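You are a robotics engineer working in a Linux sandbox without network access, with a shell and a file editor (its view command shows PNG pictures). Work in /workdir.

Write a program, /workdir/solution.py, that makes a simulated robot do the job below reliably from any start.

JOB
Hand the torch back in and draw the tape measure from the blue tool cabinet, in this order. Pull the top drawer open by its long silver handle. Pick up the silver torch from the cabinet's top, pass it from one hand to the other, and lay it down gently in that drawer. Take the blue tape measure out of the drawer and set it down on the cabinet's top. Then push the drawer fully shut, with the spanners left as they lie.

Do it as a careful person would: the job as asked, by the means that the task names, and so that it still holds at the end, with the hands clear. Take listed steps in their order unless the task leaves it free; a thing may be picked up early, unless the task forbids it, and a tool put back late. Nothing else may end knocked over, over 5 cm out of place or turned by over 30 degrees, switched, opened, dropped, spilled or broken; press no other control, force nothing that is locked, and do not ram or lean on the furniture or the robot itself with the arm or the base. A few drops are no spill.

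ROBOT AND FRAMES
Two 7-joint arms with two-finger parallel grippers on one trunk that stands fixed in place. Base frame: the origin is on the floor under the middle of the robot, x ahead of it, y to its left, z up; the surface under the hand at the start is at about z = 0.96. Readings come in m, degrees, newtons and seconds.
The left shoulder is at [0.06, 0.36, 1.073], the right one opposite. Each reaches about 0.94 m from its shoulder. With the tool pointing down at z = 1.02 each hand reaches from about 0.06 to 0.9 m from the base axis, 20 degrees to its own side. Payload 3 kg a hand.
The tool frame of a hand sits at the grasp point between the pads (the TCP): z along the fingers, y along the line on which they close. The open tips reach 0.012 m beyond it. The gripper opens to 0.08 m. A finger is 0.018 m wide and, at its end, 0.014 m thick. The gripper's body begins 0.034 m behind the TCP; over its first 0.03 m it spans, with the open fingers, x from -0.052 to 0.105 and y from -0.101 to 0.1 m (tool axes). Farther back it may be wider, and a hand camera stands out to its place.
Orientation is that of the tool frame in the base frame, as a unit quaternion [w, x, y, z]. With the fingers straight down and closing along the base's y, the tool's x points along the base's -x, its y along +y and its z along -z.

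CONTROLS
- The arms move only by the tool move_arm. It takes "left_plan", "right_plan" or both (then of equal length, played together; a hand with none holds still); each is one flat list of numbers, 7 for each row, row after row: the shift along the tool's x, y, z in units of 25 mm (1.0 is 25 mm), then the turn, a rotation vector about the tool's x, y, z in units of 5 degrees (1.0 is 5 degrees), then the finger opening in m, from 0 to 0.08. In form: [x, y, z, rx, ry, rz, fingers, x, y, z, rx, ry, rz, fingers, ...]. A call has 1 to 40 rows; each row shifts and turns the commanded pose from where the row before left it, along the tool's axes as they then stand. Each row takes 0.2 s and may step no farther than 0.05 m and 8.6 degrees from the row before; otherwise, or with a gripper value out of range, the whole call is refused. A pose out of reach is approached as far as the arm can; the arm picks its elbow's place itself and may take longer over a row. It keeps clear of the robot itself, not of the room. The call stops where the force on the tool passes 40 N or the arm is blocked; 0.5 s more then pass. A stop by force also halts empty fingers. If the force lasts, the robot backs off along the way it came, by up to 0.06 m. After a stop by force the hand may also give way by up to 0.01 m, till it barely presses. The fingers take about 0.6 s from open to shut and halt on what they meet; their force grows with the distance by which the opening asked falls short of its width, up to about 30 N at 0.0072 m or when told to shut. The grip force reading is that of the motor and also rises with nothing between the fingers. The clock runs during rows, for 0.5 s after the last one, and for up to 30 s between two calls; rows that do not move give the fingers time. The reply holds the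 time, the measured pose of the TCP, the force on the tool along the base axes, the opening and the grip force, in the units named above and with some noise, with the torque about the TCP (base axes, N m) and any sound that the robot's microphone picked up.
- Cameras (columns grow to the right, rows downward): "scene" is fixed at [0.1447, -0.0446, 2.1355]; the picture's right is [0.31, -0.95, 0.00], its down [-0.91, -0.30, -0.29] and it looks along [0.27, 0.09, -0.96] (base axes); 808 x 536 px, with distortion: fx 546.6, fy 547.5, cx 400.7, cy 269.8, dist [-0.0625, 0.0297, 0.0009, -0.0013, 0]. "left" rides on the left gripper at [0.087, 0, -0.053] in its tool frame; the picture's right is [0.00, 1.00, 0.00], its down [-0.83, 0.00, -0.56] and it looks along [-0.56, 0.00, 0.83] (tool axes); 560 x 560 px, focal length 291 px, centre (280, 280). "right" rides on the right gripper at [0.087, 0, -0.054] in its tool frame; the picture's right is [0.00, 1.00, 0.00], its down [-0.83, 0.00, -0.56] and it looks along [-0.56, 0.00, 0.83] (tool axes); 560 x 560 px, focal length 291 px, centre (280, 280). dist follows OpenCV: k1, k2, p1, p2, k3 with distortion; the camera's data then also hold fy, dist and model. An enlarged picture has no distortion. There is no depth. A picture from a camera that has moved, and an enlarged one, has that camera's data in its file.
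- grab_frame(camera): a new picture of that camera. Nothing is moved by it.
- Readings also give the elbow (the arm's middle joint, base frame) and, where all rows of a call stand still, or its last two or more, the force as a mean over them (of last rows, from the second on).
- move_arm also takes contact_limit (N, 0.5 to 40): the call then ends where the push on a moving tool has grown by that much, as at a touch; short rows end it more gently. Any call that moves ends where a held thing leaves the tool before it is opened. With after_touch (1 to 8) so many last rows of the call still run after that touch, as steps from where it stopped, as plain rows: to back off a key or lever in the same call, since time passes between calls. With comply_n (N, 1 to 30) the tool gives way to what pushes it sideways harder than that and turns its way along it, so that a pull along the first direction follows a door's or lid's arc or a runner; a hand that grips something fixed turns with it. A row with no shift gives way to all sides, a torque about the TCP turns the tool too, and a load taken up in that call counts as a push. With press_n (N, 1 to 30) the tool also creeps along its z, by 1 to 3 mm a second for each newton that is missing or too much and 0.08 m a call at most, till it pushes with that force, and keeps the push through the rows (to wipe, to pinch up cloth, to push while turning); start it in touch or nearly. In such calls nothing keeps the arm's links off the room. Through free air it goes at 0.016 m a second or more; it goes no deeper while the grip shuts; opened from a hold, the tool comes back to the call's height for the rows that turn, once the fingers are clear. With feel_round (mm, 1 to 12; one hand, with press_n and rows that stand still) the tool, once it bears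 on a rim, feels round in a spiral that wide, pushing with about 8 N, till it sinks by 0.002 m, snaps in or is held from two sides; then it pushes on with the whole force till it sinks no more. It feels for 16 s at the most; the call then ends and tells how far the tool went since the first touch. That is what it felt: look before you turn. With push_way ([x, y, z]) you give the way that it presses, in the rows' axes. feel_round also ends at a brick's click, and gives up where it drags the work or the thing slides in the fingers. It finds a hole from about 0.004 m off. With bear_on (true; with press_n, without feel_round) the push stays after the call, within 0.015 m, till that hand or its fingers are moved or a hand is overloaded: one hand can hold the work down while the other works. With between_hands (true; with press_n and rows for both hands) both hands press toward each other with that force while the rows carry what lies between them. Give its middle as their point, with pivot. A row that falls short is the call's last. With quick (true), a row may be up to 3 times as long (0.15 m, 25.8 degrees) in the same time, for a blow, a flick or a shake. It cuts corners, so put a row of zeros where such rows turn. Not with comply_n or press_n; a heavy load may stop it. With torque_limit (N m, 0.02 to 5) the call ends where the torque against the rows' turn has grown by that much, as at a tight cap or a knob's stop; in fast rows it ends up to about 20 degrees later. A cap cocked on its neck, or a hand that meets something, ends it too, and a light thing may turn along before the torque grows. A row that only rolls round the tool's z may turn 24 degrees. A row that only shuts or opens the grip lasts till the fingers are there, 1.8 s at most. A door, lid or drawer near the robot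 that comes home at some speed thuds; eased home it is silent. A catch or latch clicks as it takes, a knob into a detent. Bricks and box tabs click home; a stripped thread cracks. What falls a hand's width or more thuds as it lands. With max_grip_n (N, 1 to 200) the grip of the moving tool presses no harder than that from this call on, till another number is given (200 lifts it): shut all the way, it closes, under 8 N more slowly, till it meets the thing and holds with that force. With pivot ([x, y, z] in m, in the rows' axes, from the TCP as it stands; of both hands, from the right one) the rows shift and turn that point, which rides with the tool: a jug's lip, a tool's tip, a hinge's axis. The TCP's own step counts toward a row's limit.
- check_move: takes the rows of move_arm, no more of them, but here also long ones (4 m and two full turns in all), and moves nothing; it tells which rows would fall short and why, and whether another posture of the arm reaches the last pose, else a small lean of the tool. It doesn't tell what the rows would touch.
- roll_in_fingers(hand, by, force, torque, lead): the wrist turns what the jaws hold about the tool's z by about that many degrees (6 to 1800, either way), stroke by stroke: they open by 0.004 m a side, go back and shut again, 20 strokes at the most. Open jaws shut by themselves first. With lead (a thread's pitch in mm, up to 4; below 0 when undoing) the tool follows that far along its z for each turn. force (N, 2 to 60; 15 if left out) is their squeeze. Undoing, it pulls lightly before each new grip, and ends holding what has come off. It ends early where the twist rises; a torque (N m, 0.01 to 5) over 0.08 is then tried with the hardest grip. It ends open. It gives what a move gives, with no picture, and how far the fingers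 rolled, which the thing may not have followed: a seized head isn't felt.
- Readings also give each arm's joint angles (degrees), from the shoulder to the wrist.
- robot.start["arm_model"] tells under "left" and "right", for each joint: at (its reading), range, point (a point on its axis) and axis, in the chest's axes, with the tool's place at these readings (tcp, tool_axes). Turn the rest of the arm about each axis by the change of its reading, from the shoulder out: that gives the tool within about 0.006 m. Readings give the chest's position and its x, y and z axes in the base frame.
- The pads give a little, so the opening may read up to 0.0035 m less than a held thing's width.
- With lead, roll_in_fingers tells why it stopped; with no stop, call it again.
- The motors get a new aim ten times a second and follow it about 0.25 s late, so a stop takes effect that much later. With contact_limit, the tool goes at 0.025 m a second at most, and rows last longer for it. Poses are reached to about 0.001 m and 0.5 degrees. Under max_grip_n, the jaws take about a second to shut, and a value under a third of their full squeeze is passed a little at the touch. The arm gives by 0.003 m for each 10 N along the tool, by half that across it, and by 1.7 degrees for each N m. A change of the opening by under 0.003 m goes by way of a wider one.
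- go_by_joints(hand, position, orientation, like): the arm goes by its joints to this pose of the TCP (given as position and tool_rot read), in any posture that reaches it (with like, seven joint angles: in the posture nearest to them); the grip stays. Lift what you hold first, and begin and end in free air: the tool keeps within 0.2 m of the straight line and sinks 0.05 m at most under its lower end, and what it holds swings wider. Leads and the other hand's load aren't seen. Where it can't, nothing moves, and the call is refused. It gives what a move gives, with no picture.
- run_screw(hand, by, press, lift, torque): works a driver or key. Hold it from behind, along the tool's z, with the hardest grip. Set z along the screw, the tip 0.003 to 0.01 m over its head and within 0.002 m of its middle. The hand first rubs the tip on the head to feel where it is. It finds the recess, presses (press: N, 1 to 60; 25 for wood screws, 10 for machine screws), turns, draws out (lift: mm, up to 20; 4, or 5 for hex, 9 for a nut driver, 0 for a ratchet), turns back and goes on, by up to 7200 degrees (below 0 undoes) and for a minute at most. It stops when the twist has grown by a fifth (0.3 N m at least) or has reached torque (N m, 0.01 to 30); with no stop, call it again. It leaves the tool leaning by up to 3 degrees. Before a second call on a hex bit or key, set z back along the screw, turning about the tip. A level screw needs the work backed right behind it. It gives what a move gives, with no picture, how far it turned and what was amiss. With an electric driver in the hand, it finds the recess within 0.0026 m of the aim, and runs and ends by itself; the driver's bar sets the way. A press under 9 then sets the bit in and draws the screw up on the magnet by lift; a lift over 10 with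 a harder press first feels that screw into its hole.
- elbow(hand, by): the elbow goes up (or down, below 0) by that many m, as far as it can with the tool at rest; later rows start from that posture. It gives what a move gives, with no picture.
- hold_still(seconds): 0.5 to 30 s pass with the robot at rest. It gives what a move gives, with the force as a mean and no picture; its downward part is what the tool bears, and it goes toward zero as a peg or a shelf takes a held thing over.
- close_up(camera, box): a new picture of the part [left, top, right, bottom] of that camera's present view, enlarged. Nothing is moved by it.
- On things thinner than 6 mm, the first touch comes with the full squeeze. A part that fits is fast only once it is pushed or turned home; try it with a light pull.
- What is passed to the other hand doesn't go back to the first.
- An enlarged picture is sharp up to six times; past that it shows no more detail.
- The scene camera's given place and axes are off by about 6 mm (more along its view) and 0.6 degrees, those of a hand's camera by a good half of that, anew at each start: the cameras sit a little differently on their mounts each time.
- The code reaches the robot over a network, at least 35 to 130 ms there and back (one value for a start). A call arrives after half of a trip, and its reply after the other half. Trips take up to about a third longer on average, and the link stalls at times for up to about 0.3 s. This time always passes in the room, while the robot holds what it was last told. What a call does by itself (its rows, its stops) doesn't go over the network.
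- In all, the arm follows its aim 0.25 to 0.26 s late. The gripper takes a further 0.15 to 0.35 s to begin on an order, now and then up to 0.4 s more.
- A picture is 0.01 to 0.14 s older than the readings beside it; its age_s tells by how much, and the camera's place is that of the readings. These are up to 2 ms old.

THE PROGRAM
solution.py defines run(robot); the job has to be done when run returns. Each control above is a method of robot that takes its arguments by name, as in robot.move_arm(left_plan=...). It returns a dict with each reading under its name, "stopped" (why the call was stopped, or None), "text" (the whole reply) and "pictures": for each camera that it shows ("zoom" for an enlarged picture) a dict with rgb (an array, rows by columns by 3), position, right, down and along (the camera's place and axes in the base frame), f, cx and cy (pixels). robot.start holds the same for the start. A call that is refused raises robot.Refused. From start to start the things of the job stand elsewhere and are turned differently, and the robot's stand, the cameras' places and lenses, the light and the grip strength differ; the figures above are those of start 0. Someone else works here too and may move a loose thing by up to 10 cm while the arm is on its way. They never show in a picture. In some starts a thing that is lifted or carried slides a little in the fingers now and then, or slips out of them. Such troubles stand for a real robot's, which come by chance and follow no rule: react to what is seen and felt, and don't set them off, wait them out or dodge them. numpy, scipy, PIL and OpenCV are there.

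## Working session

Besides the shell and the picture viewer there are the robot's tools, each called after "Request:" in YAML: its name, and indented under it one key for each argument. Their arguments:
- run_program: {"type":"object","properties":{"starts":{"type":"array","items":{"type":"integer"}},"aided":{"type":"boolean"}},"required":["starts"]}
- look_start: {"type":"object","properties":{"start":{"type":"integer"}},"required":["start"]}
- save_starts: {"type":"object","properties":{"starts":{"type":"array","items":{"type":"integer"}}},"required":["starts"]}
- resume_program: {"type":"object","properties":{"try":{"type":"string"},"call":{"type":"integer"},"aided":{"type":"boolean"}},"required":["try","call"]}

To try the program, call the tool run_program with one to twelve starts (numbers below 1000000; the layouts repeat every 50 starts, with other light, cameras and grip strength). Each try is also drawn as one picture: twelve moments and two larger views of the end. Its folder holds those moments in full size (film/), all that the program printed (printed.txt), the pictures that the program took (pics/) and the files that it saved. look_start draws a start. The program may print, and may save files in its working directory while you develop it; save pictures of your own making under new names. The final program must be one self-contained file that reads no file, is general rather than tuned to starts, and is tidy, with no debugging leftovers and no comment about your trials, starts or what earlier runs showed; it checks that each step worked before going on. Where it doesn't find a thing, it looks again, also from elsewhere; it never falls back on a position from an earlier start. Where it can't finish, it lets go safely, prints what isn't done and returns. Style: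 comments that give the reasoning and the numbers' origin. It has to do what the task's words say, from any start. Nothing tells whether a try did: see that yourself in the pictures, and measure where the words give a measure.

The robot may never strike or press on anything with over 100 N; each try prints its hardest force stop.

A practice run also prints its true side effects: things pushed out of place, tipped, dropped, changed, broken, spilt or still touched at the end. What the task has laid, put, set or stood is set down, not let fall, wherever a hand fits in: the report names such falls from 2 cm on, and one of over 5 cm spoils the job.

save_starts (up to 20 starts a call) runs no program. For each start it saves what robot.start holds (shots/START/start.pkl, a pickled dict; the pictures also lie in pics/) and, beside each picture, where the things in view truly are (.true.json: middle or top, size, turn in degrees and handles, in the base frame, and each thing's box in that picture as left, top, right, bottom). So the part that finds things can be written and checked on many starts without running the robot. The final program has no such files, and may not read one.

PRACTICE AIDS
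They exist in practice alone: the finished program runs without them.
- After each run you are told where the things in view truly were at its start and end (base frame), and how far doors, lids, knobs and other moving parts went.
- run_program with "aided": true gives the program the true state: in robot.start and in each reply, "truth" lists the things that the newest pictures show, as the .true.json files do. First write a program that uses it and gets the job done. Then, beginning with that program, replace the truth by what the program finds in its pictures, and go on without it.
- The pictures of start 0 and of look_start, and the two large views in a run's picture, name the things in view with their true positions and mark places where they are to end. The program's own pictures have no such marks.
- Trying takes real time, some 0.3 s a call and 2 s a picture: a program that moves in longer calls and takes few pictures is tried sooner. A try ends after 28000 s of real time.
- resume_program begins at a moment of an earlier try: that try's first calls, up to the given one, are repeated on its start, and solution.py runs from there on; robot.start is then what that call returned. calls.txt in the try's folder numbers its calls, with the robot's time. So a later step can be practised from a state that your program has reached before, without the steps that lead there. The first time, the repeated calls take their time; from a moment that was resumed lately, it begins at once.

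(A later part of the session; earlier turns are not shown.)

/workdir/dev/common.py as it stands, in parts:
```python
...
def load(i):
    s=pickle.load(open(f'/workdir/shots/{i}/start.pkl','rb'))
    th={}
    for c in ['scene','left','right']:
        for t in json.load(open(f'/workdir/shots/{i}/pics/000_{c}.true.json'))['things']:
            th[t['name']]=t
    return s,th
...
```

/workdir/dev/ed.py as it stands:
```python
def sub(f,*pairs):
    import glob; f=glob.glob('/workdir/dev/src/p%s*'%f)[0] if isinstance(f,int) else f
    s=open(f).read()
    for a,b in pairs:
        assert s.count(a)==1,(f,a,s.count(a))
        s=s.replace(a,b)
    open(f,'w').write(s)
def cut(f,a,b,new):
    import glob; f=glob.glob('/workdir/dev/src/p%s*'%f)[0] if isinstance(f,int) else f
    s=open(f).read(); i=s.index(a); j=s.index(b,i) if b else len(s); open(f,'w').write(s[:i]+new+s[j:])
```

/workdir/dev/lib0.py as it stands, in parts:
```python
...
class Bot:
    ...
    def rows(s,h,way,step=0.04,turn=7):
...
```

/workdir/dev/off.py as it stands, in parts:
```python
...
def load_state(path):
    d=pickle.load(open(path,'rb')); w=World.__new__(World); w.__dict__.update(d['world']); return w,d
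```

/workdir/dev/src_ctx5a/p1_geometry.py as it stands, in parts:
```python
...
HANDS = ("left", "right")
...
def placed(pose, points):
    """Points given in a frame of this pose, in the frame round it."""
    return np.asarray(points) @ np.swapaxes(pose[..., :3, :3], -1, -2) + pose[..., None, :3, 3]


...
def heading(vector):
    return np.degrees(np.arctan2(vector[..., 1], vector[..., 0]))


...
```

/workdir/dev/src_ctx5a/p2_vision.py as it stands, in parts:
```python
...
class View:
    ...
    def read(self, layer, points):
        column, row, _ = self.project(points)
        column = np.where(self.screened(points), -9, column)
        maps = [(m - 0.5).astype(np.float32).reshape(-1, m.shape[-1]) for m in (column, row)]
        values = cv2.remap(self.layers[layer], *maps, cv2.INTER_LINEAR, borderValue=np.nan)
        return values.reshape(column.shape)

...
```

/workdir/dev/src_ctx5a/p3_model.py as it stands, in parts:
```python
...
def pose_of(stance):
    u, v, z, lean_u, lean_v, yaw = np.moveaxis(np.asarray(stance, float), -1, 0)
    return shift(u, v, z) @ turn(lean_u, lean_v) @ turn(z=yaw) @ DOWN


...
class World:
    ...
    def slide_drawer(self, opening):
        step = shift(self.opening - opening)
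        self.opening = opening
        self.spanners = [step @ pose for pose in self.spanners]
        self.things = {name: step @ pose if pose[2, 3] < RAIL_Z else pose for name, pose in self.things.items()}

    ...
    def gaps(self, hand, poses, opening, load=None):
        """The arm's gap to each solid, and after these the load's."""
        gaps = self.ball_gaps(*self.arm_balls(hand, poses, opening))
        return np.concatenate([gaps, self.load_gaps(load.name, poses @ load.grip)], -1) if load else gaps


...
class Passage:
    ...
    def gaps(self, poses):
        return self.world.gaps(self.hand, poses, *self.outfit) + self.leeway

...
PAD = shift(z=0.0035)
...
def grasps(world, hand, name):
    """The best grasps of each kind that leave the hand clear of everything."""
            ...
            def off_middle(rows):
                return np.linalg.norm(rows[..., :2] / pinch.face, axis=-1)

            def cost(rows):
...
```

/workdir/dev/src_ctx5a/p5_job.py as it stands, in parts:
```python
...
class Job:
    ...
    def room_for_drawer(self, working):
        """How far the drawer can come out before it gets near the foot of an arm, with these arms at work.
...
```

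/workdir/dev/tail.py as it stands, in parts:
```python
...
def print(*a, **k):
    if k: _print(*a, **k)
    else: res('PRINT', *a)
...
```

View /workdir/runs/029_start48/film.png

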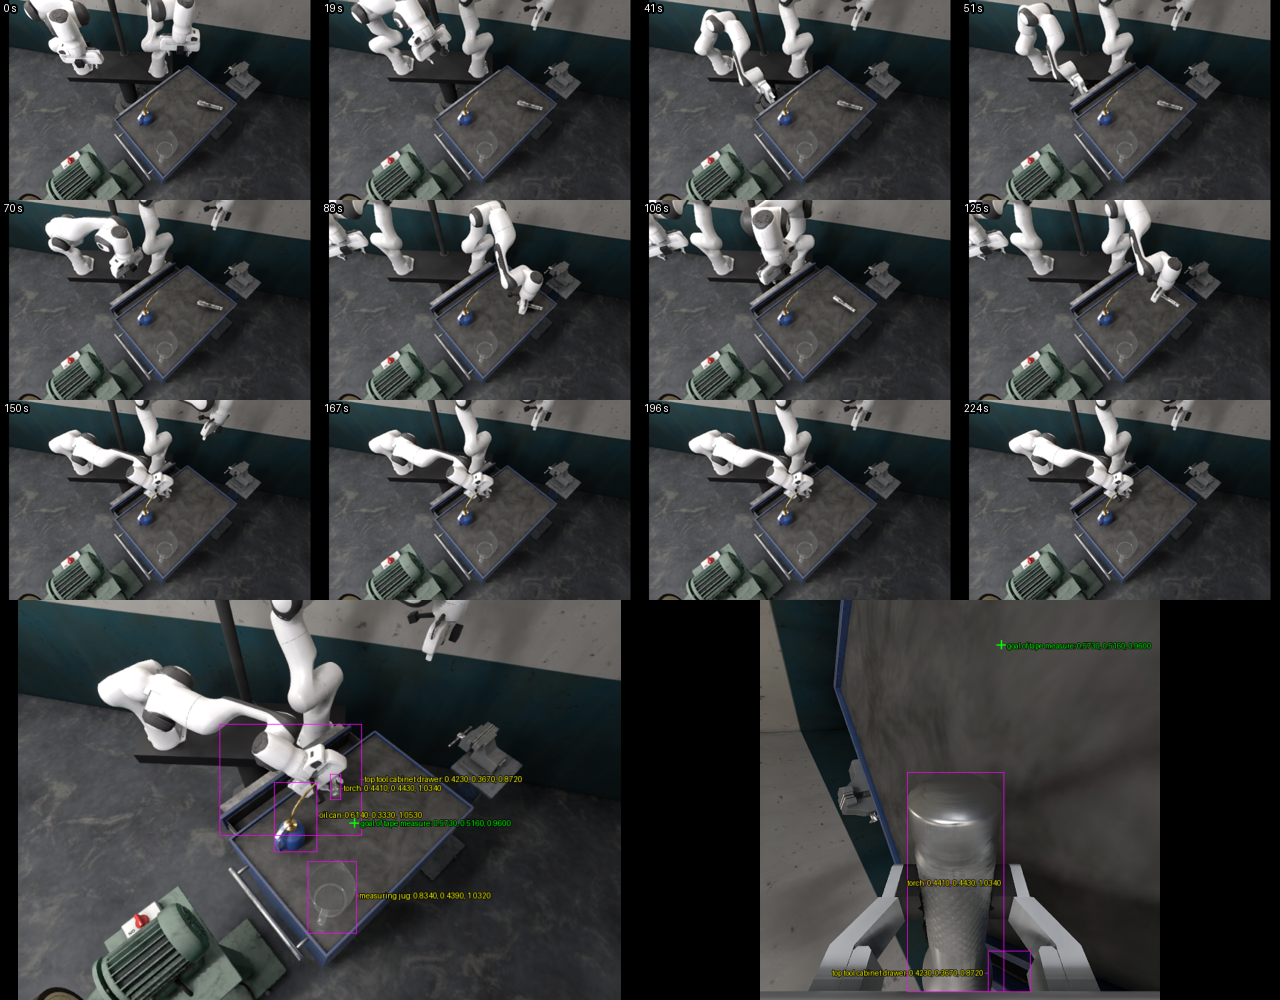

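Request:
run_program:
  starts: [50,51,52,53,54,55,56,57,58,59,60,61]
  aided: true

```text
start 50: the program ran to its end; ended at 319 s after 151 calls; force stops 0; side effects: none; picture: runs/032_start50/film.png
truly, at the start (base frame, m): top tool cabinet drawer middle [0.571, 0.01, 0.872], slid to 0.0 (shut 0.0, open 0.375); torch middle [0.739, 0.178, 0.982], turned -106.0 degrees; tool cabinet top top [0.67, 0.01, 0.96], turned -90.0 degrees; oil can middle [0.57, -0.23, 1.053], turned -80.0 degrees; measuring jug middle [0.8, -0.23, 1.032], turned -60.0 degrees
truly, at the end (base frame, m): top tool cabinet drawer middle [0.286, 0.01, 0.872], slid to 0.2856 (shut 0.0, open 0.375); torch middle [0.327, 0.101, 0.872], turned 21.0 degrees; top tool cabinet drawer inside top [0.375, 0.01, 0.852], turned -90.0 degrees; tape measure middle [0.533, -0.053, 0.886], turned 50.0 degrees; tool cabinet top top [0.67, 0.01, 0.96], turned -90.0 degrees; polisher switch middle [0.465, -0.67, 0.933], turned to 0.0 degrees (shut 0.0, open 90.0)
truly, parts that move: top tool cabinet drawer slides from 0 (shut) to 375 (open) mm: 0 at the start, 0 to 285.6 on the way, 285.6 at the end; polisher switch turns from 0 (shut) to 90 (open) degrees: 0 at the start, 0 to 0 on the way, 0 at the end; second tool cabinet drawer slides from 0 (shut) to 375 (open) mm: 0 at the start, 0 to 0 on the way, 0 at the end; third tool cabinet drawer slides from 0 (shut) to 375 (open) mm: 0 at the start, 0 to 0 on the way, 0 at the end; fourth tool cabinet drawer slides from 0 (shut) to 375 (open) mm: 0 at the start, 0 to 0 on the way, 0 at the end; vice screw bar turns from 0 (shut) to 200 (open) degrees: 0 at the start, 0 to 0 on the way, 0 at the end; vice jaw slides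 from 0 (shut) to 80 (open) mm: 0 at the start, 0 to 0 on the way, 0 at the end

start 51: the program ran to its end; ended at 261 s after 127 calls; force stops 0; side effects: none; picture: runs/032_start51/film.png
truly, at the start (base frame, m): top tool cabinet drawer middle [0.671, 0.01, 0.872], slid to 0.0 (shut 0.0, open 0.375); torch middle [0.663, 0.101, 0.982], turned -20.0 degrees; tool cabinet top top [0.77, 0.01, 0.96], turned -90.0 degrees; oil can middle [0.67, -0.24, 1.053], turned -80.0 degrees; measuring jug middle [0.9, -0.23, 1.032], turned -60.0 degrees
truly, at the end (base frame, m): top tool cabinet drawer middle [0.671, 0.01, 0.872], slid to -0.0 (shut 0.0, open 0.375); torch middle [0.753, 0.102, 0.872], turned 5.0 degrees; tape measure middle [0.722, 0.006, 0.993], turned -20.0 degrees; tool cabinet top top [0.77, 0.01, 0.96], turned -90.0 degrees; polisher switch middle [0.565, -0.67, 0.933], turned to 0.0 degrees (shut 0.0, open 90.0)
truly, parts that move: top tool cabinet drawer slides from 0 (shut) to 375 (open) mm: 0 at the start, 0 to 369.6 on the way, -0 at the end; second tool cabinet drawer slides from 0 (shut) to 375 (open) mm: 0 at the start, 0 to 0 on the way, 0 at the end; polisher switch turns from 0 (shut) to 90 (open) degrees: 0 at the start, 0 to 0 on the way, 0 at the end

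start 52: the program ran to its end; ended at 281 s after 138 calls; force stops 0; side effects: none; picture: runs/032_start52/film.png
truly, at the start (base frame, m): top tool cabinet drawer middle [0.571, -0.04, 0.872], slid to 0.0 (shut 0.0, open 0.375); torch middle [0.692, 0.149, 0.982], turned 158.0 degrees; tool cabinet top top [0.67, -0.04, 0.96], turned -90.0 degrees; oil can middle [0.57, -0.19, 1.053], turned -80.0 degrees; measuring jug middle [0.8, -0.28, 1.032], turned -60.0 degrees; second tool cabinet drawer middle [0.571, -0.04, 0.779], slid to 0.0 (shut 0.0, open 0.375)
truly, at the end (base frame, m): top tool cabinet drawer middle [0.571, -0.04, 0.872], slid to -0.0 (shut 0.0, open 0.375); torch middle [0.616, -0.129, 0.872], turned -13.0 degrees; tape measure middle [0.627, -0.041, 0.993], turned -179.0 degrees; tool cabinet top top [0.67, -0.04, 0.96], turned -90.0 degrees; polisher switch middle [0.465, -0.72, 0.933], turned to 0.0 degrees (shut 0.0, open 90.0)
truly, parts that move: top tool cabinet drawer slides from 0 (shut) to 375 (open) mm: 0 at the start, 0 to 254.3 on the way, -0 at the end; second tool cabinet drawer slides from 0 (shut) to 375 (open) mm: 0 at the start, 0 to 0 on the way, 0 at the end; polisher switch turns from 0 (shut) to 90 (open) degrees: 0 at the start, 0 to 0 on the way, 0 at the end; vice jaw slides from 0 (shut) to 80 (open) mm: 0 at the start, 0 to 0 on the way, 0 at the end

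start 53: the program ran to its end; ended at 276 s after 146 calls; force stops 0; side effects: none; picture: runs/032_start53/film.png
truly, at the start (base frame, m): top tool cabinet drawer middle [0.621, 0.01, 0.872], slid to 0.0 (shut 0.0, open 0.375); torch middle [0.672, 0.206, 0.982], turned -86.0 degrees; tool cabinet top top [0.72, 0.01, 0.96], turned -90.0 degrees; oil can middle [0.62, -0.133, 1.053], turned -80.0 degrees; measuring jug middle [0.85, -0.23, 1.032], turned -60.0 degrees
truly, at the end (base frame, m): top tool cabinet drawer middle [0.621, 0.01, 0.872], slid to -0.0 (shut 0.0, open 0.375); torch middle [0.706, -0.092, 0.871], turned 166.0 degrees; tape measure middle [0.67, 0.072, 0.993], turned 172.0 degrees; tool cabinet top top [0.72, 0.01, 0.96], turned -90.0 degrees; polisher switch middle [0.515, -0.67, 0.933], turned to 0.0 degrees (shut 0.0, open 90.0)
truly, parts that move: top tool cabinet drawer slides from 0 (shut) to 375 (open) mm: 0 at the start, 0 to 326.4 on the way, -0 at the end; polisher switch turns from 0 (shut) to 90 (open) degrees: 0 at the start, 0 to 0 on the way, 0 at the end; vice screw bar turns from 0 (shut) to 200 (open) degrees: 0 at the start, 0 to 0 on the way, 0 at the end; vice jaw slides from 0 (shut) to 80 (open) mm: 0 at the start, 0 to 0 on the way, 0 at the end; polisher mop turns from 0 (shut) to 360 (open) degrees: 0 at the start, 0 to 0 on the way, 0 at the end

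start 54: the program ran to its end; ended at 237 s after 119 calls; force stops 0; side effects: none; picture: runs/032_start54/film.png
truly, at the start (base frame, m): top tool cabinet drawer middle [0.621, 0.06, 0.872], slid to 0.0 (shut 0.0, open 0.375); torch middle [0.779, 0.157, 0.982], turned -65.0 degrees; tool cabinet top top [0.72, 0.06, 0.96], turned -90.0 degrees; oil can middle [0.62, -0.194, 1.053], turned -80.0 degrees
truly, at the end (base frame, m): top tool cabinet drawer middle [0.621, 0.06, 0.872], slid to -0.0 (shut 0.0, open 0.375); torch middle [0.685, -0.036, 0.871], turned 163.0 degrees; tape measure middle [0.671, 0.057, 0.993], turned 11.0 degrees; tool cabinet top top [0.72, 0.06, 0.96], turned -90.0 degrees; polisher switch middle [0.515, -0.62, 0.933], turned to 0.0 degrees (shut 0.0, open 90.0)
truly, parts that move: top tool cabinet drawer slides from 0 (shut) to 375 (open) mm: 0 at the start, 0 to 306.1 on the way, -0 at the end; second tool cabinet drawer slides from 0 (shut) to 375 (open) mm: 0 at the start, 0 to 0 on the way, 0 at the end; third tool cabinet drawer slides from 0 (shut) to 375 (open) mm: 0 at the start, 0 to 0 on the way, 0 at the end; fourth tool cabinet drawer slides from 0 (shut) to 375 (open) mm: 0 at the start, 0 to 0 on the way, 0 at the end; polisher switch turns from 0 (shut) to 90 (open) degrees: 0 at the start, 0 to 0 on the way, 0 at the end

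start 55: the program ran to its end; ended at 249 s after 126 calls; force stops 0; side effects: none; picture: runs/032_start55/film.png
truly, at the start (base frame, m): top tool cabinet drawer middle [0.621, -0.04, 0.872], slid to 0.0 (shut 0.0, open 0.375); torch middle [0.642, 0.213, 0.982], turned 12.0 degrees; tool cabinet top top [0.72, -0.04, 0.96], turned -90.0 degrees; oil can middle [0.552, -0.23, 1.053], turned -80.0 degrees; measuring jug middle [0.85, -0.28, 1.032], turned -60.0 degrees
truly, at the end (base frame, m): top tool cabinet drawer middle [0.621, -0.04, 0.872], slid to 0.0 (shut 0.0, open 0.375); torch middle [0.678, 0.059, 0.872], turned 11.0 degrees; tape measure middle [0.671, -0.039, 0.993], turned -153.0 degrees; tool cabinet top top [0.72, -0.04, 0.96], turned -90.0 degrees; polisher switch middle [0.515, -0.72, 0.933], turned to 0.0 degrees (shut 0.0, open 90.0)
truly, parts that move: top tool cabinet drawer slides from 0 (shut) to 375 (open) mm: 0 at the start, 0 to 306.1 on the way, 0 at the end; polisher switch turns from 0 (shut) to 90 (open) degrees: 0 at the start, 0 to 0 on the way, 0 at the end

start 56: the program ran to its end; ended at 267 s after 129 calls; force stops 0; side effects: none; picture: runs/032_start56/film.png
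truly, at the start (base frame, m): top tool cabinet drawer middle [0.771, -0.04, 0.872], slid to 0.0 (shut 0.0, open 0.375); torch middle [0.824, 0.18, 0.982], turned -143.0 degrees; tool cabinet top top [0.87, -0.04, 0.96], turned -90.0 degrees; oil can middle [0.722, -0.23, 1.053], turned -80.0 degrees
truly, at the end (base frame, m): top tool cabinet drawer middle [0.771, -0.04, 0.872], slid to -0.0 (shut 0.0, open 0.375); torch middle [0.78, 0.053, 0.872], turned -179.0 degrees; tape measure middle [0.823, -0.032, 0.993], turned -19.0 degrees; tool cabinet top top [0.87, -0.04, 0.96], turned -90.0 degrees
truly, parts that move: top tool cabinet drawer slides from 0 (shut) to 375 (open) mm: 0 at the start, 0 to 369 on the way, -0 at the end; second tool cabinet drawer slides from 0 (shut) to 375 (open) mm: 0 at the start, 0 to 0 on the way, 0 at the end; third tool cabinet drawer slides from 0 (shut) to 375 (open) mm: 0 at the start, 0 to 0 on the way, 0 at the end; fourth tool cabinet drawer slides from 0 (shut) to 375 (open) mm: 0 at the start, 0 to 0 on the way, 0 at the end

start 57: the program ran to its end; ended at 300 s after 156 calls; force stops 0; side effects: none; picture: runs/032_start57/film.png
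truly, at the start (base frame, m): top tool cabinet drawer middle [0.621, 0.01, 0.872], slid to 0.0 (shut 0.0, open 0.375); torch middle [0.767, 0.26, 0.982], turned -28.0 degrees; tool cabinet top top [0.72, 0.01, 0.96], turned -90.0 degrees; oil can middle [0.62, -0.114, 1.053], turned -80.0 degrees; measuring jug middle [0.85, -0.23, 1.032], turned -60.0 degrees
truly, at the end (base frame, m): top tool cabinet drawer middle [0.621, 0.01, 0.872], slid to -0.0 (shut 0.0, open 0.375); torch middle [0.63, 0.103, 0.874], turned 177.0 degrees; tape measure middle [0.665, 0.046, 0.993], turned -67.0 degrees; tool cabinet top top [0.72, 0.01, 0.96], turned -90.0 degrees; polisher switch middle [0.515, -0.67, 0.933], turned to 0.0 degrees (shut 0.0, open 90.0)
truly, parts that move: top tool cabinet drawer slides from 0 (shut) to 375 (open) mm: 0 at the start, 0 to 322.8 on the way, -0 at the end; polisher switch turns from 0 (shut) to 90 (open) degrees: 0 at the start, 0 to 0 on the way, 0 at the end; vice screw bar turns from 0 (shut) to 200 (open) degrees: 0 at the start, 0 to 0 on the way, 0 at the end; polisher mop turns from 0 (shut) to 360 (open) degrees: 0 at the start, 0 to 0 on the way, 0 at the end

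start 58: the program ran to its end; ended at 346 s after 184 calls; force stops 0; side effects: none; picture: runs/032_start58/film.png
truly, at the start (base frame, m): top tool cabinet drawer middle [0.571, 0.06, 0.872], slid to -0.0 (shut 0.0, open 0.375); torch middle [0.764, 0.035, 0.982], turned -119.0 degrees; tool cabinet top top [0.67, 0.06, 0.96], turned -90.0 degrees; oil can middle [0.57, -0.178, 1.053], turned -80.0 degrees; measuring jug middle [0.8, -0.18, 1.032], turned -60.0 degrees
truly, at the end (base frame, m): top tool cabinet drawer middle [0.571, 0.06, 0.872], slid to -0.0 (shut 0.0, open 0.375); torch middle [0.617, 0.128, 0.87], turned 21.0 degrees; tape measure middle [0.63, 0.054, 0.976], turned 53.0 degrees; tool cabinet top top [0.67, 0.06, 0.96], turned -90.0 degrees; polisher switch middle [0.465, -0.62, 0.933], turned to 0.0 degrees (shut 0.0, open 90.0)
truly, parts that move: top tool cabinet drawer slides from 0 (shut) to 375 (open) mm: -0 at the start, -0 to 281.9 on the way, -0 at the end; polisher switch turns from 0 (shut) to 90 (open) degrees: 0 at the start, 0 to 0 on the way, 0 at the end; vice jaw slides from 0 (shut) to 80 (open) mm: 0 at the start, 0 to 0 on the way, 0 at the end

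start 59: the program ran to its end; ended at 312 s after 163 calls; force stops 0; side effects: none; picture: runs/032_start59/film.png
truly, at the start (base frame, m): top tool cabinet drawer middle [0.621, 0.01, 0.872], slid to 0.0 (shut 0.0, open 0.375); torch middle [0.815, 0.11, 0.982], turned -146.0 degrees; tool cabinet top top [0.72, 0.01, 0.96], turned -90.0 degrees; oil can middle [0.62, -0.112, 1.053], turned -80.0 degrees; measuring jug middle [0.85, -0.23, 1.032], turned -60.0 degrees
truly, at the end (base frame, m): top tool cabinet drawer middle [0.621, 0.01, 0.872], slid to -0.0 (shut 0.0, open 0.375); torch middle [0.692, 0.104, 0.872], turned 6.0 degrees; tape measure middle [0.67, 0.05, 0.993], turned -80.0 degrees; tool cabinet top top [0.72, 0.01, 0.96], turned -90.0 degrees; polisher switch middle [0.515, -0.67, 0.933], turned to 0.0 degrees (shut 0.0, open 90.0)
truly, parts that move: top tool cabinet drawer slides from 0 (shut) to 375 (open) mm: 0 at the start, 0 to 329 on the way, -0 at the end; polisher switch turns from 0 (shut) to 90 (open) degrees: 0 at the start, 0 to 0 on the way, 0 at the end

start 60: the program ran to its end; ended at 220 s after 119 calls; force stops 0; side effects: none; picture: runs/032_start60/film.png
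truly, at the start (base frame, m): top tool cabinet drawer middle [0.571, -0.04, 0.872], slid to 0.0 (shut 0.0, open 0.375); torch middle [0.669, 0.054, 0.982], turned -93.0 degrees; tool cabinet top top [0.67, -0.04, 0.96], turned -90.0 degrees; oil can middle [0.57, -0.285, 1.053], turned -80.0 degrees; measuring jug middle [0.8, -0.28, 1.032], turned -60.0 degrees
truly, at the end (base frame, m): top tool cabinet drawer middle [0.571, -0.04, 0.872], slid to -0.0 (shut 0.0, open 0.375); torch middle [0.604, 0.039, 0.871], turned -31.0 degrees; tape measure middle [0.623, -0.042, 0.993], turned 151.0 degrees; tool cabinet top top [0.67, -0.04, 0.96], turned -90.0 degrees; polisher switch middle [0.465, -0.72, 0.933], turned to 0.0 degrees (shut 0.0, open 90.0)
truly, parts that move: top tool cabinet drawer slides from 0 (shut) to 375 (open) mm: 0 at the start, 0 to 255.8 on the way, -0 at the end; polisher switch turns from 0 (shut) to 90 (open) degrees: 0 at the start, 0 to 0 on the way, 0 at the end; vice screw bar turns from 0 (shut) to 200 (open) degrees: 0 at the start, 0 to 0 on the way, 0 at the end; vice jaw slides from 0 (shut) to 80 (open) mm: 0 at the start, 0 to 0 on the way, 0 at the end

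start 61: the program ran to its end; ended at 249 s after 124 calls; force stops 0; side effects: none; picture: runs/032_start61/film.png
truly, at the start (base frame, m): top tool cabinet drawer middle [0.571, 0.01, 0.872], slid to 0.0 (shut 0.0, open 0.375); torch middle [0.537, 0.186, 0.982], turned 43.0 degrees; tool cabinet top top [0.67, 0.01, 0.96], turned -90.0 degrees; oil can middle [0.614, -0.18, 1.053], turned -80.0 degrees; measuring jug middle [0.8, -0.23, 1.032], turned -60.0 degrees
truly, at the end (base frame, m): top tool cabinet drawer middle [0.571, 0.01, 0.872], slid to 0.0 (shut 0.0, open 0.375); torch middle [0.604, 0.08, 0.87], turned -17.0 degrees; tape measure middle [0.623, 0.011, 0.993], turned -159.0 degrees; tool cabinet top top [0.67, 0.01, 0.96], turned -90.0 degrees; polisher switch middle [0.465, -0.67, 0.933], turned to 0.0 degrees (shut 0.0, open 90.0)
truly, parts that move: top tool cabinet drawer slides from 0 (shut) to 375 (open) mm: 0 at the start, 0 to 280.1 on the way, 0 at the end; polisher switch turns from 0 (shut) to 90 (open) degrees: 0 at the start, 0 to 0 on the way, 0 at the end
```

```bash
cd /workdir; dev/sm 32
```

```text
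== 032_start50
   open 0.279 depth 0.066 lat -0.081 yaw 78 err [-0. 1.]
   #108 >> look_for ['tape', 'right'] wall 181
   PRINT Stopped: the tape measure could not be set down on the top. Not done: set the tape measure on the top; shut the drawer.
== 032_start51
   open 0.369 depth -0.171 lat -0.265 yaw -29 err [6. -4.]
== 032_start52
   open 0.254 depth 0.011 lat 0.092 yaw -149 err [-3. -1.]
   cab [3.9 0.01 0.4] elbow-wall 0.33 wall 225
== 032_start53
   #23 t46 R n10 [-0.354 -0.122 0.916] [-0. -90. 90.] w0.0242 F [-2.3, 4.6, -5.3] T10 STOP10: touch
   open 0.327 depth -0.167 lat 0.050 yaw 177 err [2. -1.]
   #93 SLIP R [-0.166 0.049 0.981]
   cab [-1.09 3.21 -0.02] elbow-wall 0.34 wall 203
== 032_start54
   open 0.306 depth -0.210 lat 0.083 yaw 12 err [1. -1.]
== 032_start55
   open 0.306 depth -0.230 lat -0.010 yaw -154 err [-1. -3.]
   cab [1.1 3.07 0.13] elbow-wall 0.24 wall 178
== 032_start56
   open 0.369 depth 0.010 lat -0.058 yaw -12 err [3. 0.]
== 032_start57
   open 0.323 depth -0.036 lat -0.083 yaw 4 err [-0. 2.]
   #51 SLIP L [0.253 0.261 1.056]
   #70 SLIP L [0.239 0.27 1.059]
== 032_start58
   open 0.263 depth 0.016 lat -0.242 yaw 61 err [4. -2.]
   #79 t155 L n7 [-0.118 0.072 0.88] [4. -2. 19.] w0.0280 F [-0.2, 0.6, 1.7] T5 STOP3: touch
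   #95 t186 R n10 [-0.311 -0.182 0.916] [-0. -90. 90.] w0.0240 F [1.0, -0.7, 2.4] T10 STOP10: touch
   cab [-4.12 2.8 0.38] elbow-wall 0.34 wall 250
== 032_start59
   open 0.329 depth -0.266 lat -0.171 yaw -106 err [-1. -2.] spanners 4
   #103 SLIP L [-0.252 -0.178 0.965]
== 032_start60
   open 0.255 depth -0.170 lat -0.136 yaw 146 err [-3. -2.]
== 032_start61
   open 0.280 depth -0.125 lat -0.247 yaw -163 err [1. 1.]
```

```bash
cd /workdir; dev/lg 50 '>> draw_tape' 150 | sed -E 's/ q \[[^]]*\]//' | grep -v 'look_again\|note' | head -60; echo; dev/lg 58 '>> draw_tape' 150 | sed -E 's/ q \[[^]]*\]//' | grep  '<< \|inhand\|STOP\|>> set\|n3 ' | head -50
```

```text
>> draw_tape [] wall 157
>> reach_for ['tape', ('right', 'left')] wall 157
#90 t183 R n12 [-0.101 -0.25 1.18] [1. -3. 1.] w0.0800 F [0.1, -0.2, 0.6] 
#91 t184 R elbow [-0.1 -0.25 1.18] [1. -3. 1.] w0.0800 F [0.2, -0.1, -0.7] SHORT 
#92 t188 R n12 [-0.066 -0.579 1.3] [-0. 0. -14.] w0.0800 F [0.0, -0.6, 0.2] 
#93 t194 R go_by [-0.066 -0.579 1.3] [0. -0. -14.] w0.0800 F [0.3, -0.1, 0.0] 
#95 t197 L n12 [-0.059 0.363 1.222] [0. -22. -49.] w0.0802 F [0.3, -0.8, -0.6] 
#96 t200 L n12 [-0.048 0.126 1.134] [-1. -46. -120.] w0.0802 F [-0.2, 0.6, 0.5] 
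#97 t202 L elbow [-0.048 0.126 1.134] [-1. -46. -120.] w0.0802 F [0.7, -1.0, -0.3] 
#98 t205 L n12 [-0.04 -0.09 1.056] [-0. -68. 175.] w0.0802 F [-0.3, 0.0, -0.3] 
<< grasp left cost 9.13 [0.047 -0.077 0.892 -2.393 -73.912 179.363] open 0.080 w 0.072 firm False
<< now [0.066 -0.081 0.885 78.929] true [0.066 -0.081 0.886 77.719 1.]
#101 t210 L n24 [-0.04 -0.09 0.94] [-0. -68. 175.] w0.0802 F [0.5, -0.5, 0.3] T6 
<< now [0.066 -0.081 0.885 78.929] true [0.066 -0.081 0.886 77.719 1.]
#103 t213 L n8 [-0.026 -0.085 0.903] [-1. -68. 175.] w0.0802 F [0.3, -0.2, 0.1] T6 
<< now [0.066 -0.081 0.885 78.929] true [0.066 -0.081 0.886 77.719 1.]
#105 t217 L n16 [0.047 -0.076 0.89] [-2. -74. 179.] w0.0802 F [-0.5, -0.2, 1.0] T6 
#106 t219 L n3 [0.047 -0.076 0.891] [-2. -74. 179.] w0.0000 F [0.7, 0.1, 1.1] 
#107 t220 L n3 [0.047 -0.076 0.891] [-2. -74. 179.] w0.0796 F [0.4, 0.5, -0.5] 
#108 t226 L n24 [-0.041 -0.09 1.055] [-1. -68. 175.] w0.0796 F [0.0, 0.3, -0.4] 
>> look_for ['tape', 'right'] wall 181
#110 t229 L n12 [-0.05 0.128 1.135] [-0. -46. -120.] w0.0796 F [-0.8, 0.2, -0.1] 
#111 t232 L n12 [-0.061 0.363 1.22] [-1. -22. -49.] w0.0796 F [-0.3, 0.7, -1.1] 
#112 t235 L n12 [-0.071 0.579 1.299] [-0. -0. 16.] w0.0796 F [0.2, -1.1, 0.3] 
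#114 t238 R n12 [0.027 -0.214 1.32] [5. -2. -1.] w0.0800 F [-0.7, -0.9, -0.4] 
#115 t240 R n8 [0.089 0.016 1.336] [9. -3. 8.] w0.0800 F [0.1, 0.4, -0.5] 
#118 t243 R n8 [0.09 -0.137 1.334] [6. -3. 5.] w0.0800 F [-0.4, -0.7, -0.3] 
 find_tape [0.127 -0.247 0.978 173.847] q0.17 true [0.1 -0.062 0.886 49.719 1.] 4.3s
#121 t250 R n12 [-0.145 0.087 1.203] [-3. 4. -3.] w0.0800 F [0.1, -0.3, 0.4] 
#122 t251 R n2 [-0.165 0.108 1.192] [-4. 4. -4.] w0.0800 F [0.7, 0.3, 0.0] 
 find_tape [-0.24 -0.292 0.87 129.326] q0.09 true [0.1 -0.062 0.886 49.719 1.] 3.5s
#125 t257 R n10 [-0.165 -0.111 1.192] [4. 4. 4.] w0.0800 F [0.0, 1.5, 0.3] 
 find_tape [0.06 -0.009 0.87 94.592] q0.15 true [0.1 -0.062 0.886 49.719 1.] 4.8s
#128 t264 R n8 [-0.088 -0.15 1.018] [-0. -30. 0.] w0.0800 F [-0.9, -0.2, 0.3] 
#129 t266 R elbow [-0.088 -0.15 1.018] [-0. -30. -0.] w0.0800 F [1.1, -0.5, 0.9] 
 find_tape [0.101 -0.059 0.885 53.596] q0.31 true [0.1 -0.062 0.886 49.719 1.] 6.2s
#132 t275 R n12 [-0.087 0.15 1.019] [-0. -30. -0.] w0.0800 F [0.2, -0.3, 0.8] 
 find_tape [0.101 -0.065 0.885 38.64] q0.52 true [0.1 -0.062 0.886 49.719 1.] 7.7s
>> reach_for ['tape', ('right', 'left')] wall 229
#135 t287 R n12 [-0.078 -0.183 1.147] [0. -17. -7.] w0.0800 F [-0.4, 1.1, 0.0] 
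#136 t290 R n12 [-0.066 -0.549 1.287] [-0. -1. -13.] w0.0800 F [-0.4, 1.5, 0.4] 
#137 t292 R n2 [-0.066 -0.58 1.299] [0. 0. -14.] w0.0800 F [0.4, 0.3, 0.0] 
#138 t294 R go_by [-0.337 -0.123 1.261] [-0. -90. 90.] w0.0800 F [-0.2, 1.2, -1.0] 
#140 t296 R n6 [-0.336 -0.125 1.067] [-0. -90. 90.] w0.0601 F [0.0, -0.4, -0.5] 
#141 t299 R n11 [-0.337 -0.123 0.916] [-0. -90. 90.] w0.0601 F [-1.4, 0.3, -0.3] 
#142 t301 R n1 [-0.307 -0.124 0.917] [-0. -90. 90.] w0.0601 F [-0.1, 0.6, 0.5] T8 
#143 t303 R n3 [-0.308 -0.123 0.916] [-0. -90. 90.] w0.0238 F [-2.8, -1.4, -0.6] 
#144 t304 R n1 [-0.308 -0.123 0.916] [-0. -90. 90.] w0.0238 F [-0.9, -0.5, -2.8] 
#145 t305 R n1 [-0.308 -0.123 0.916] [-0. -90. 90.] w0.0238 F [-2.8, 0.2, -1.9] 
#146 t306 R n3 [-0.314 -0.123 0.916] [-0. -90. 90.] w0.0238 F [2.5, -2.0, -2.5] T10 
#147 t309 R n3 [-0.314 -0.123 0.915] [-0. -90. 90.] w0.0596 F [0.6, -0.3, 0.2] 
#148 t310 R n3 [-0.345 -0.124 0.917] [-0. -90. 90.] w0.0596 F [-0.2, 0.4, -0.1] 
#149 t312 R n7 [-0.346 -0.123 1.016] [-0. -90. 90.] w0.0596 F [-0.3, 0.6, -0.2] 
#150 t315 R n8 [-0.344 -0.123 1.261] [-0. -90. 90.] w0.0596 F [-0.6, 0.0, 0.6] 
#151 t319 R go_by [-0.066 -0.579 1.3] [0. -0. -14.] w0.0596 F [-0.6, 0.1, -0.2] 
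>> reach_for ['tape', ('right',)] wall 247
>> reach_for ['tape', ('right',)] wall 248
>> reach_for ['tape', ('right',)] wall 249
>> reach_for ['tape', ('right',)] wall 250
>> reach_for ['tape', ('right',)] wall 251

#92 t182 R n3 [-0.292 -0.182 0.916] [-0. -90. 90.] w0.0240 F [1.1, 1.1, 0.1] 
#95 t186 R n10 [-0.311 -0.182 0.916] [-0. -90. 90.] w0.0240 F [1.0, -0.7, 2.4] T10 STOP10: touch
#96 t188 R n3 [-0.311 -0.182 0.916] [-0. -90. 90.] w0.0599 F [-0.4, 0.1, 0.2] 
<< grasp right cost 8.22 [-0.016 -0.236 0.894 -40.603 -57.606 147.578] open 0.080 w 0.072 firm False
<< now [-0.003 -0.241 0.885 60.14] true [-0.003 -0.242 0.886 61.38 1.]
<< now [-0.002 -0.243 0.885 59.265] true [-0.003 -0.242 0.886 61.38 1.]
<< now [-0.003 -0.243 0.885 59.851] true [-0.003 -0.242 0.886 61.38 1.]
#112 t223 R n3 [-0.018 -0.235 0.894] [-41. -57. 148.] w0.0714 F [-0.4, 1.3, -0.1] 
 inhand [1.1 -0.7 -1.8] yaw 5.7 tilt 1 M [-0.06, 0.09, -0.04] pics []
#114 t229 R n3 [-0.078 -0.241 0.894] [-48. -52. 140.] w0.0799 F [0.7, -0.3, 0.7] 
<< now [-0.063 -0.25 0.885 51.531] true [-0.065 -0.252 0.886 53.38 1.]
<< grasp right cost 4.78 [-0.074 -0.241 0.893 -10.807 -13.593 -38.133] open 0.080 w 0.072 firm False
<< now [-0.063 -0.252 0.885 54.507] true [-0.065 -0.252 0.886 53.38 1.]
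<< now [-0.063 -0.252 0.885 54.679] true [-0.065 -0.252 0.886 53.38 1.]
<< now [-0.062 -0.253 0.885 53.966] true [-0.065 -0.252 0.886 53.38 1.]
#141 t259 R n3 [-0.073 -0.243 0.895] [-11. -14. -38.] w0.0706 F [-1.3, -1.6, 6.5] 
 inhand [-7.8 -0.2 1.4] yaw 0.3 tilt 39 M [-0.09, -0.09, -0.02] pics []
#143 t264 R n3 [-0.091 -0.218 0.894] [-10. -14. -37.] w0.0799 F [-0.3, 0.1, 0.3] 
<< now [-0.092 -0.216 0.87 50.197] true [-0.092 -0.217 0.868 53.38 90.]
<< grasp right cost 2.20 [-0.093 -0.215 0.885 -2.134 -2.318 -39.807] open 0.080 w 0.072 firm True
<< now [-0.092 -0.216 0.87 52.839] true [-0.092 -0.217 0.868 53.38 90.]
<< now [-0.093 -0.215 0.87 53.572] true [-0.092 -0.217 0.868 53.38 90.]
<< now [-0.093 -0.214 0.87 52.002] true [-0.092 -0.217 0.868 53.38 90.]
#156 t286 R n3 [-0.095 -0.213 0.885] [-2. -2. -40.] w0.0709 F [0.6, -1.0, -0.1] 
 inhand [-4. -0.5 2.4] yaw 3.5 tilt 90 M [0.01, 0.02, -0.01] pics []
 inhand [-3.9 -0.4 2.1] yaw 3.5 tilt 90 M [0.01, 0.02, 0.0] pics []
>> set_down ['right'] wall 226
 inhand [-3.5 -0.1 2.3] yaw 3.4 tilt 90 M [0.01, 0.02, -0.01] pics []
 inhand [-3.5 -0.8 2.1] yaw 3.4 tilt 90 M [-0.01, -0.01, 0.01] pics []
 inhand [-3.7 -0.5 2.2] yaw 3.4 tilt 90 M [0.04, 0.03, -0.01] pics []
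#164 t302 R n10 [0.182 0.002 0.993] [-2. -2. -40.] w0.0709 F [0.1, 0.4, -3.2] T3 STOP7: touch
 inhand [-3.6 -0.8 2.4] yaw 3.4 tilt 90 M [-0.02, 0.03, 0.02] pics []
#165 t303 R n3 [0.182 0.002 0.993] [-2. -2. -40.] w0.0800 F [-0.7, 0.2, 0.1] 
<< now [0.184 0.001 0.978 53.669] true [0.186 -0.002 0.976 53.38 90.]
#177 t325 R n3 [-0.31 -0.164 0.916] [-0. -90. 90.] w0.0239 F [-0.2, 0.6, 1.7] 
#180 t337 R n3 [-0.028 -0.162 0.916] [0. -90. 90.] w0.0600 F [0.3, 0.7, 0.5] 
#181 t338 R n3 [-0.055 -0.163 0.917] [0. -90. 90.] w0.0600 F [0.4, -0.1, -0.2] 
```

```bash
cd /workdir; cat > dev/e50.py <<'E'
exec(open('dev/ed.py').read())
sub(3,("""                return np.linalg.norm(rows[..., :2] / pinch.face, axis=-1)
""","""                # A skew takes one pad further from the middle than the other.
                along = np.abs(rows[..., 0]) + pinch.width / 2 * np.abs(np.sin(np.radians(rows[..., 4])))
                return np.hypot(along / pinch.face[0], rows[..., 1] / pinch.face[1])
"""))
E
python3 dev/e50.py; cat > dev/t7.py <<'E'
exec(open('/workdir/dev/off.py').read())
for run in ('032_start50','032_start58','031_start27','031_start35','031_start19','032_start52'):
    w,d=load_state('runs/%s/state_draw_tape.pkl'%run)
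    for extra in (0,.008):
        w.slide_drawer(w.opening+extra); p=w.things['tape']; print(run,'open %.3f'%w.opening,np.r_[p[:2,3],heading(p[:3,0])])
        for hand in HANDS:
            for g in sorted(grasps(w,hand,'tape'),key=lambda g:g.cost)[:1]:
                T=np.linalg.inv(p)@pose_of(g.stance)@PAD; pads=placed(T,[(0,-g.load.width/2,0),(0,g.load.width/2,0)])
                print('   ',hand,'%.1f'%g.cost,g.stance[:3],g.stance[3:].round(),g.load.width,g.firm,(pads*1000).round().tolist(),'gap %.1f'%(1000*w.gaps(hand,pose_of(g.stance),g.opening).min()))
E
python3 dev/t7.py
```

```text
032_start50 open 0.279 [ 0.066 -0.081 78.929]
    left 9.9 [ 0.047 -0.077  0.891] [-14. -73. 173.] 0.072 False [[36.0, 16.0, 2.0], [-36.0, 15.0, 7.0]] gap 1.9
032_start50 open 0.287 [ 0.058 -0.081 78.929]
    left 7.0 [ 0.039 -0.077  0.889] [-14. -70. 173.] 0.072 False [[36.0, 16.0, 1.0], [-36.0, 14.0, 6.0]] gap 3.5
    right 7.8 [ 0.04  -0.077  0.886] [-11. -67. 175.] 0.072 False [[36.0, 17.0, -2.0], [-36.0, 13.0, 2.0]] gap 3.3
032_start58 open 0.263 [ 0.019 -0.244 62.779]
032_start58 open 0.271 [ 0.011 -0.244 62.779]
    right 12.9 [-0.003 -0.237  0.895] [-41. -60. 161.] 0.072 False [[35.0, 11.0, -0.0], [-35.0, 14.0, 17.0]] gap 1.1
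031_start27 open 0.278 [ 0.095  0.105 -5.247]
031_start27 open 0.286 [ 0.087  0.105 -5.247]
    left 10.7 [0.052 0.109 0.893] [ -7. -76. 177.] 0.036 False [[-31.0, 18.0, 7.0], [-31.0, -18.0, 8.0]] gap 1.3
031_start35 open 0.330 [  0.039   0.113 -20.015]
    left 2.8 [0.02  0.119 0.889] [ -9. -61. 176.] 0.036 True [[-21.0, 17.0, 2.0], [-12.0, -17.0, 4.0]] gap 6.4
    right 2.8 [0.02  0.119 0.889] [ -9. -61. 176.] 0.036 True [[-21.0, 17.0, 2.0], [-12.0, -17.0, 4.0]] gap 6.5
031_start35 open 0.338 [  0.031   0.113 -20.015]
    left 2.5 [0.013 0.119 0.89 ] [ -7. -61. 176.] 0.036 True [[-21.0, 17.0, 3.0], [-12.0, -17.0, 5.0]] gap 7.7
    right 2.5 [0.013 0.119 0.89 ] [ -7. -61. 176.] 0.036 True [[-21.0, 17.0, 3.0], [-12.0, -17.0, 5.0]] gap 7.7
031_start19 open 0.368 [  0.008  -0.094 -91.574]
    left 2.1 [ 0.    -0.093  0.889] [ -1. -45. 178.] 0.072 True [[-36.0, -5.0, 1.0], [36.0, -5.0, 1.0]] gap 4.0
    right 2.1 [-0.    -0.093  0.889] [ -1. -44. 178.] 0.072 True [[-36.0, -5.0, 1.0], [36.0, -5.0, 1.0]] gap 4.0
031_start19 open 0.376 [ -0.     -0.094 -91.574]
    left 1.9 [-0.006 -0.093  0.89 ] [ -1. -37. 178.] 0.072 True [[-36.0, -4.0, 2.0], [36.0, -4.0, 2.0]] gap 4.0
    right 1.9 [-0.006 -0.093  0.89 ] [ -1. -37. 178.] 0.072 True [[-36.0, -4.0, 2.0], [36.0, -4.0, 2.0]] gap 4.0
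032_start52 open 0.254 [   0.008    0.091 -145.051]
    left 2.3 [-0.008  0.08   0.887] [  29.  -55. -156.] 0.036 True [[14.0, -18.0, 2.0], [19.0, 18.0, -0.0]] gap 7.6
    right 2.3 [-0.008  0.08   0.888] [  30.  -56. -156.] 0.036 True [[13.0, -18.0, 2.0], [19.0, 18.0, 0.0]] gap 7.8
032_start52 open 0.262 [  -0.       0.091 -145.051]
    left 2.1 [-0.015  0.08   0.887] [  33.  -53. -152.] 0.036 True [[14.0, -18.0, 2.0], [17.0, 18.0, -1.0]] gap 7.9
    right 2.1 [-0.015  0.08   0.888] [  33.  -53. -152.] 0.036 True [[14.0, -18.0, 2.0], [17.0, 18.0, -0.0]] gap 8.0
```

```bash
cd /workdir; cat > dev/t7.py <<'E'
exec(open('/workdir/dev/off.py').read())
for run in ('032_start50','032_start58','031_start8','031_start27'):
    w,d=load_state('runs/%s/state_draw_tape.pkl'%run); job=Job.__new__(Job); job.world=w
    far=max(HANDS,key=lambda h:job.room_for_drawer([h]))
    for op in (w.opening,job.room_for_drawer([far])):
        w.slide_drawer(op); p=w.things['tape']; print(run,far,'open %.3f'%w.opening,np.r_[p[:2,3],heading(p[:3,0])])
        for hand in HANDS:
            for g in sorted(grasps(w,hand,'tape'),key=lambda g:g.cost)[:2]:
                T=np.linalg.inv(p)@pose_of(g.stance)@PAD; pads=placed(T,[(0,-g.load.width/2,0),(0,g.load.width/2,0)])
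                print('   ',hand,'%.1f'%g.cost,g.stance[:3],g.stance[3:].round(),g.load.width,g.firm,(pads*1000).round().tolist(),'gap %.1f'%(1000*w.gaps(hand,pose_of(g.stance),g.opening).min()))
E
python3 dev/t7.py; dev/lg 58 '>> draw_tape' 150 | sed -n '/T8/,+5p' | head -7;  dev/lg 27 '>> draw_tape' 150 | sed -E 's/ q \[[^]]*\]//' | grep  '<< g\|inhand\|STOP\|>> set\|n3 ' | head -14
```

```text
032_start50 right open 0.279 [ 0.066 -0.081 78.929]
    left 9.9 [ 0.047 -0.077  0.891] [-14. -73. 173.] 0.072 False [[36.0, 16.0, 2.0], [-36.0, 15.0, 7.0]] gap 1.9
    left 9.9 [ 0.047 -0.077  0.891] [-15. -73. 173.] 0.072 False [[36.0, 16.0, 3.0], [-36.0, 15.0, 8.0]] gap 1.7
032_start50 right open 0.287 [ 0.058 -0.081 78.929]
    left 7.1 [ 0.04  -0.077  0.889] [-13. -69. 173.] 0.072 False [[36.0, 16.0, 1.0], [-36.0, 14.0, 6.0]] gap 3.5
    left 7.2 [ 0.041 -0.077  0.889] [-11. -69. 175.] 0.072 False [[36.0, 16.0, 0.0], [-36.0, 12.0, 5.0]] gap 3.3
    right 7.8 [ 0.04  -0.077  0.886] [-12. -66. 174.] 0.072 False [[36.0, 17.0, -3.0], [-36.0, 14.0, 2.0]] gap 3.3
    right 8.2 [ 0.043 -0.078  0.888] [ -4. -69. 179.] 0.072 False [[36.0, 17.0, 1.0], [-36.0, 6.0, 3.0]] gap 2.5
032_start58 right open 0.263 [ 0.019 -0.244 62.779]
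032_start58 right open 0.291 [-0.009 -0.244 62.779]
    left 8.0 [-0.021 -0.238  0.892] [-41. -55. 148.] 0.072 False [[36.0, 6.0, 3.0], [-36.0, 16.0, 9.0]] gap 2.6
    left 9.1 [-0.023 -0.237  0.896] [-38. -55. 158.] 0.072 False [[35.0, 10.0, 2.0], [-35.0, 13.0, 16.0]] gap 1.8
    right 6.0 [-0.021 -0.238  0.893] [-42. -56. 147.] 0.072 True [[36.0, 5.0, 5.0], [-36.0, 15.0, 9.0]] gap 2.8
    right 6.0 [-0.021 -0.238  0.893] [-42. -56. 147.] 0.072 True [[36.0, 5.0, 4.0], [-36.0, 15.0, 9.0]] gap 2.7
031_start8 right open 0.254 [ 0.027 -0.244 65.286]
    left 7.6 [ 0.016 -0.239  0.894] [-26. -56. 169.] 0.072 True [[35.0, 14.0, -1.0], [-35.0, 6.0, 15.0]] gap 1.4
    left 7.7 [ 0.016 -0.238  0.896] [-28. -58. 168.] 0.072 True [[35.0, 13.0, 2.0], [-35.0, 7.0, 17.0]] gap 1.5
    right 7.7 [ 0.016 -0.239  0.893] [-26. -55. 170.] 0.072 True [[35.0, 14.0, -2.0], [-35.0, 5.0, 14.0]] gap 1.3
    right 10.0 [ 0.012 -0.237  0.893] [-31. -55. 166.] 0.072 False [[35.0, 15.0, -2.0], [-35.0, 12.0, 14.0]] gap 1.3
031_start8 right open 0.285 [-0.003 -0.244 65.286]
    left 5.1 [-0.015 -0.239  0.896] [-22. -48. 164.] 0.072 True [[36.0, 14.0, 4.0], [-36.0, 7.0, 13.0]] gap 2.6
    left 5.2 [-0.012 -0.24   0.892] [-22. -44. 163.] 0.072 True [[36.0, 10.0, -1.0], [-36.0, 5.0, 9.0]] gap 2.6
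    right 5.1 [-0.014 -0.239  0.895] [-22. -47. 164.] 0.072 True [[36.0, 13.0, 3.0], [-36.0, 6.0, 12.0]] gap 2.7
    right 7.1 [-0.016 -0.238  0.894] [-20. -44. 165.] 0.072 False [[36.0, 15.0, 2.0], [-36.0, 7.0, 11.0]] gap 2.6
031_start27 right open 0.278 [ 0.095  0.105 -5.247]
031_start27 right open 0.290 [ 0.083  0.105 -5.247]
    left 8.8 [0.049 0.108 0.891] [ -4. -74. 179.] 0.036 False [[-32.0, 18.0, 5.0], [-30.0, -18.0, 6.0]] gap 2.5
    left 8.8 [0.048 0.108 0.892] [ -4. -73. 179.] 0.036 False [[-32.0, 18.0, 5.0], [-30.0, -18.0, 6.0]] gap 2.4
    right 10.8 [0.049 0.108 0.891] [   5.  -72. -179.] 0.036 False [[-33.0, 18.0, 5.0], [-28.0, -18.0, 4.0]] gap 1.3
    right 10.8 [0.049 0.108 0.891] [   5.  -72. -179.] 0.036 False [[-33.0, 18.0, 5.0], [-28.0, -18.0, 4.0]] gap 1.4
#91 t180 R n1 [-0.292 -0.182 0.915] [-0. -90. 90.] w0.0598 F [0.1, 0.4, 0.8] q [79 10 36 164 -66 98 86] T8 
#92 t182 R n3 [-0.292 -0.182 0.916] [-0. -90. 90.] w0.0240 F [1.1, 1.1, 0.1] q [79 10 36 164 -65 99 86] 
#93 t183 R n1 [-0.292 -0.182 0.916] [-0. -90. 90.] w0.0240 F [0.0, 0.4, 2.4] q [79 10 36 164 -65 99 86] 
#94 t184 R n1 [-0.292 -0.182 0.916] [-0. -90. 90.] w0.0240 F [0.5, -0.8, 3.5] q [79 10 36 164 -66 99 86] 
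#95 t186 R n10 [-0.311 -0.182 0.916] [-0. -90. 90.] w0.0240 F [1.0, -0.7, 2.4] q [81 12 38 162 -62 100 86] T10 STOP10: touch
#96 t188 R n3 [-0.311 -0.182 0.916] [-0. -90. 90.] w0.0599 F [-0.4, 0.1, 0.2] q [81 12 38 162 -62 100 86] 
#113 t227 R n17 [-0.078 -0.241 0.894] [-48. -52. 140.] w0.0714 F [-0.7, 1.0, -1.1] q [12 9 46 155 -75 82 -20] T8 
#120 t232 R n3 [-0.306 -0.123 0.916] [-0. -90. 90.] w0.0239 F [0.5, 0.6, -0.5] 
#124 t236 R n3 [-0.318 -0.123 0.916] [-0. -90. 90.] w0.0602 F [0.0, -0.2, -0.4] 
#125 t238 R n3 [-0.348 -0.124 0.916] [-0. -90. 90.] w0.0602 F [-0.1, -0.5, -0.5] 
<< grasp right cost 10.46 [0.048 0.108 0.89 4.122 -71.55 -178.788] open 0.072 w 0.036 firm False
#141 t273 R n3 [0.047 0.108 0.89] [4. -72. -179.] w0.0335 F [-0.5, -0.4, 0.4] 
 inhand [1.5 4.5 -1.4] yaw -9.9 tilt 1 M [-0.07, 0.08, 0.0] pics []
#143 t283 R n3 [-0.025 0.101 0.889] [34. -63. -154.] w0.0534 F [0.8, -0.2, -0.1] 
<< grasp right cost 1.66 [-0.008 0.107 0.89 16.889 -59.897 -165.679] open 0.072 w 0.036 firm True
#155 t304 R n3 [-0.009 0.108 0.887] [17. -60. -166.] w0.0320 F [-0.4, -0.6, -0.1] 
 inhand [3.5 0.2 -0.] yaw 0.7 tilt 1 M [0.02, 0.03, -0.03] pics []
 inhand [3.9 -0.2 -0.6] yaw -0.2 tilt 1 M [-0.01, 0.03, 0.02] pics []
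>> set_down ['right'] wall 261
 inhand [4.2 -0.1 -0.5] yaw 0.7 tilt 1 M [0.0, 0.06, 0.05] pics []
 inhand [3.6 0.3 -0.4] yaw 0.6 tilt 0 M [0.03, -0.02, -0.02] pics []
```

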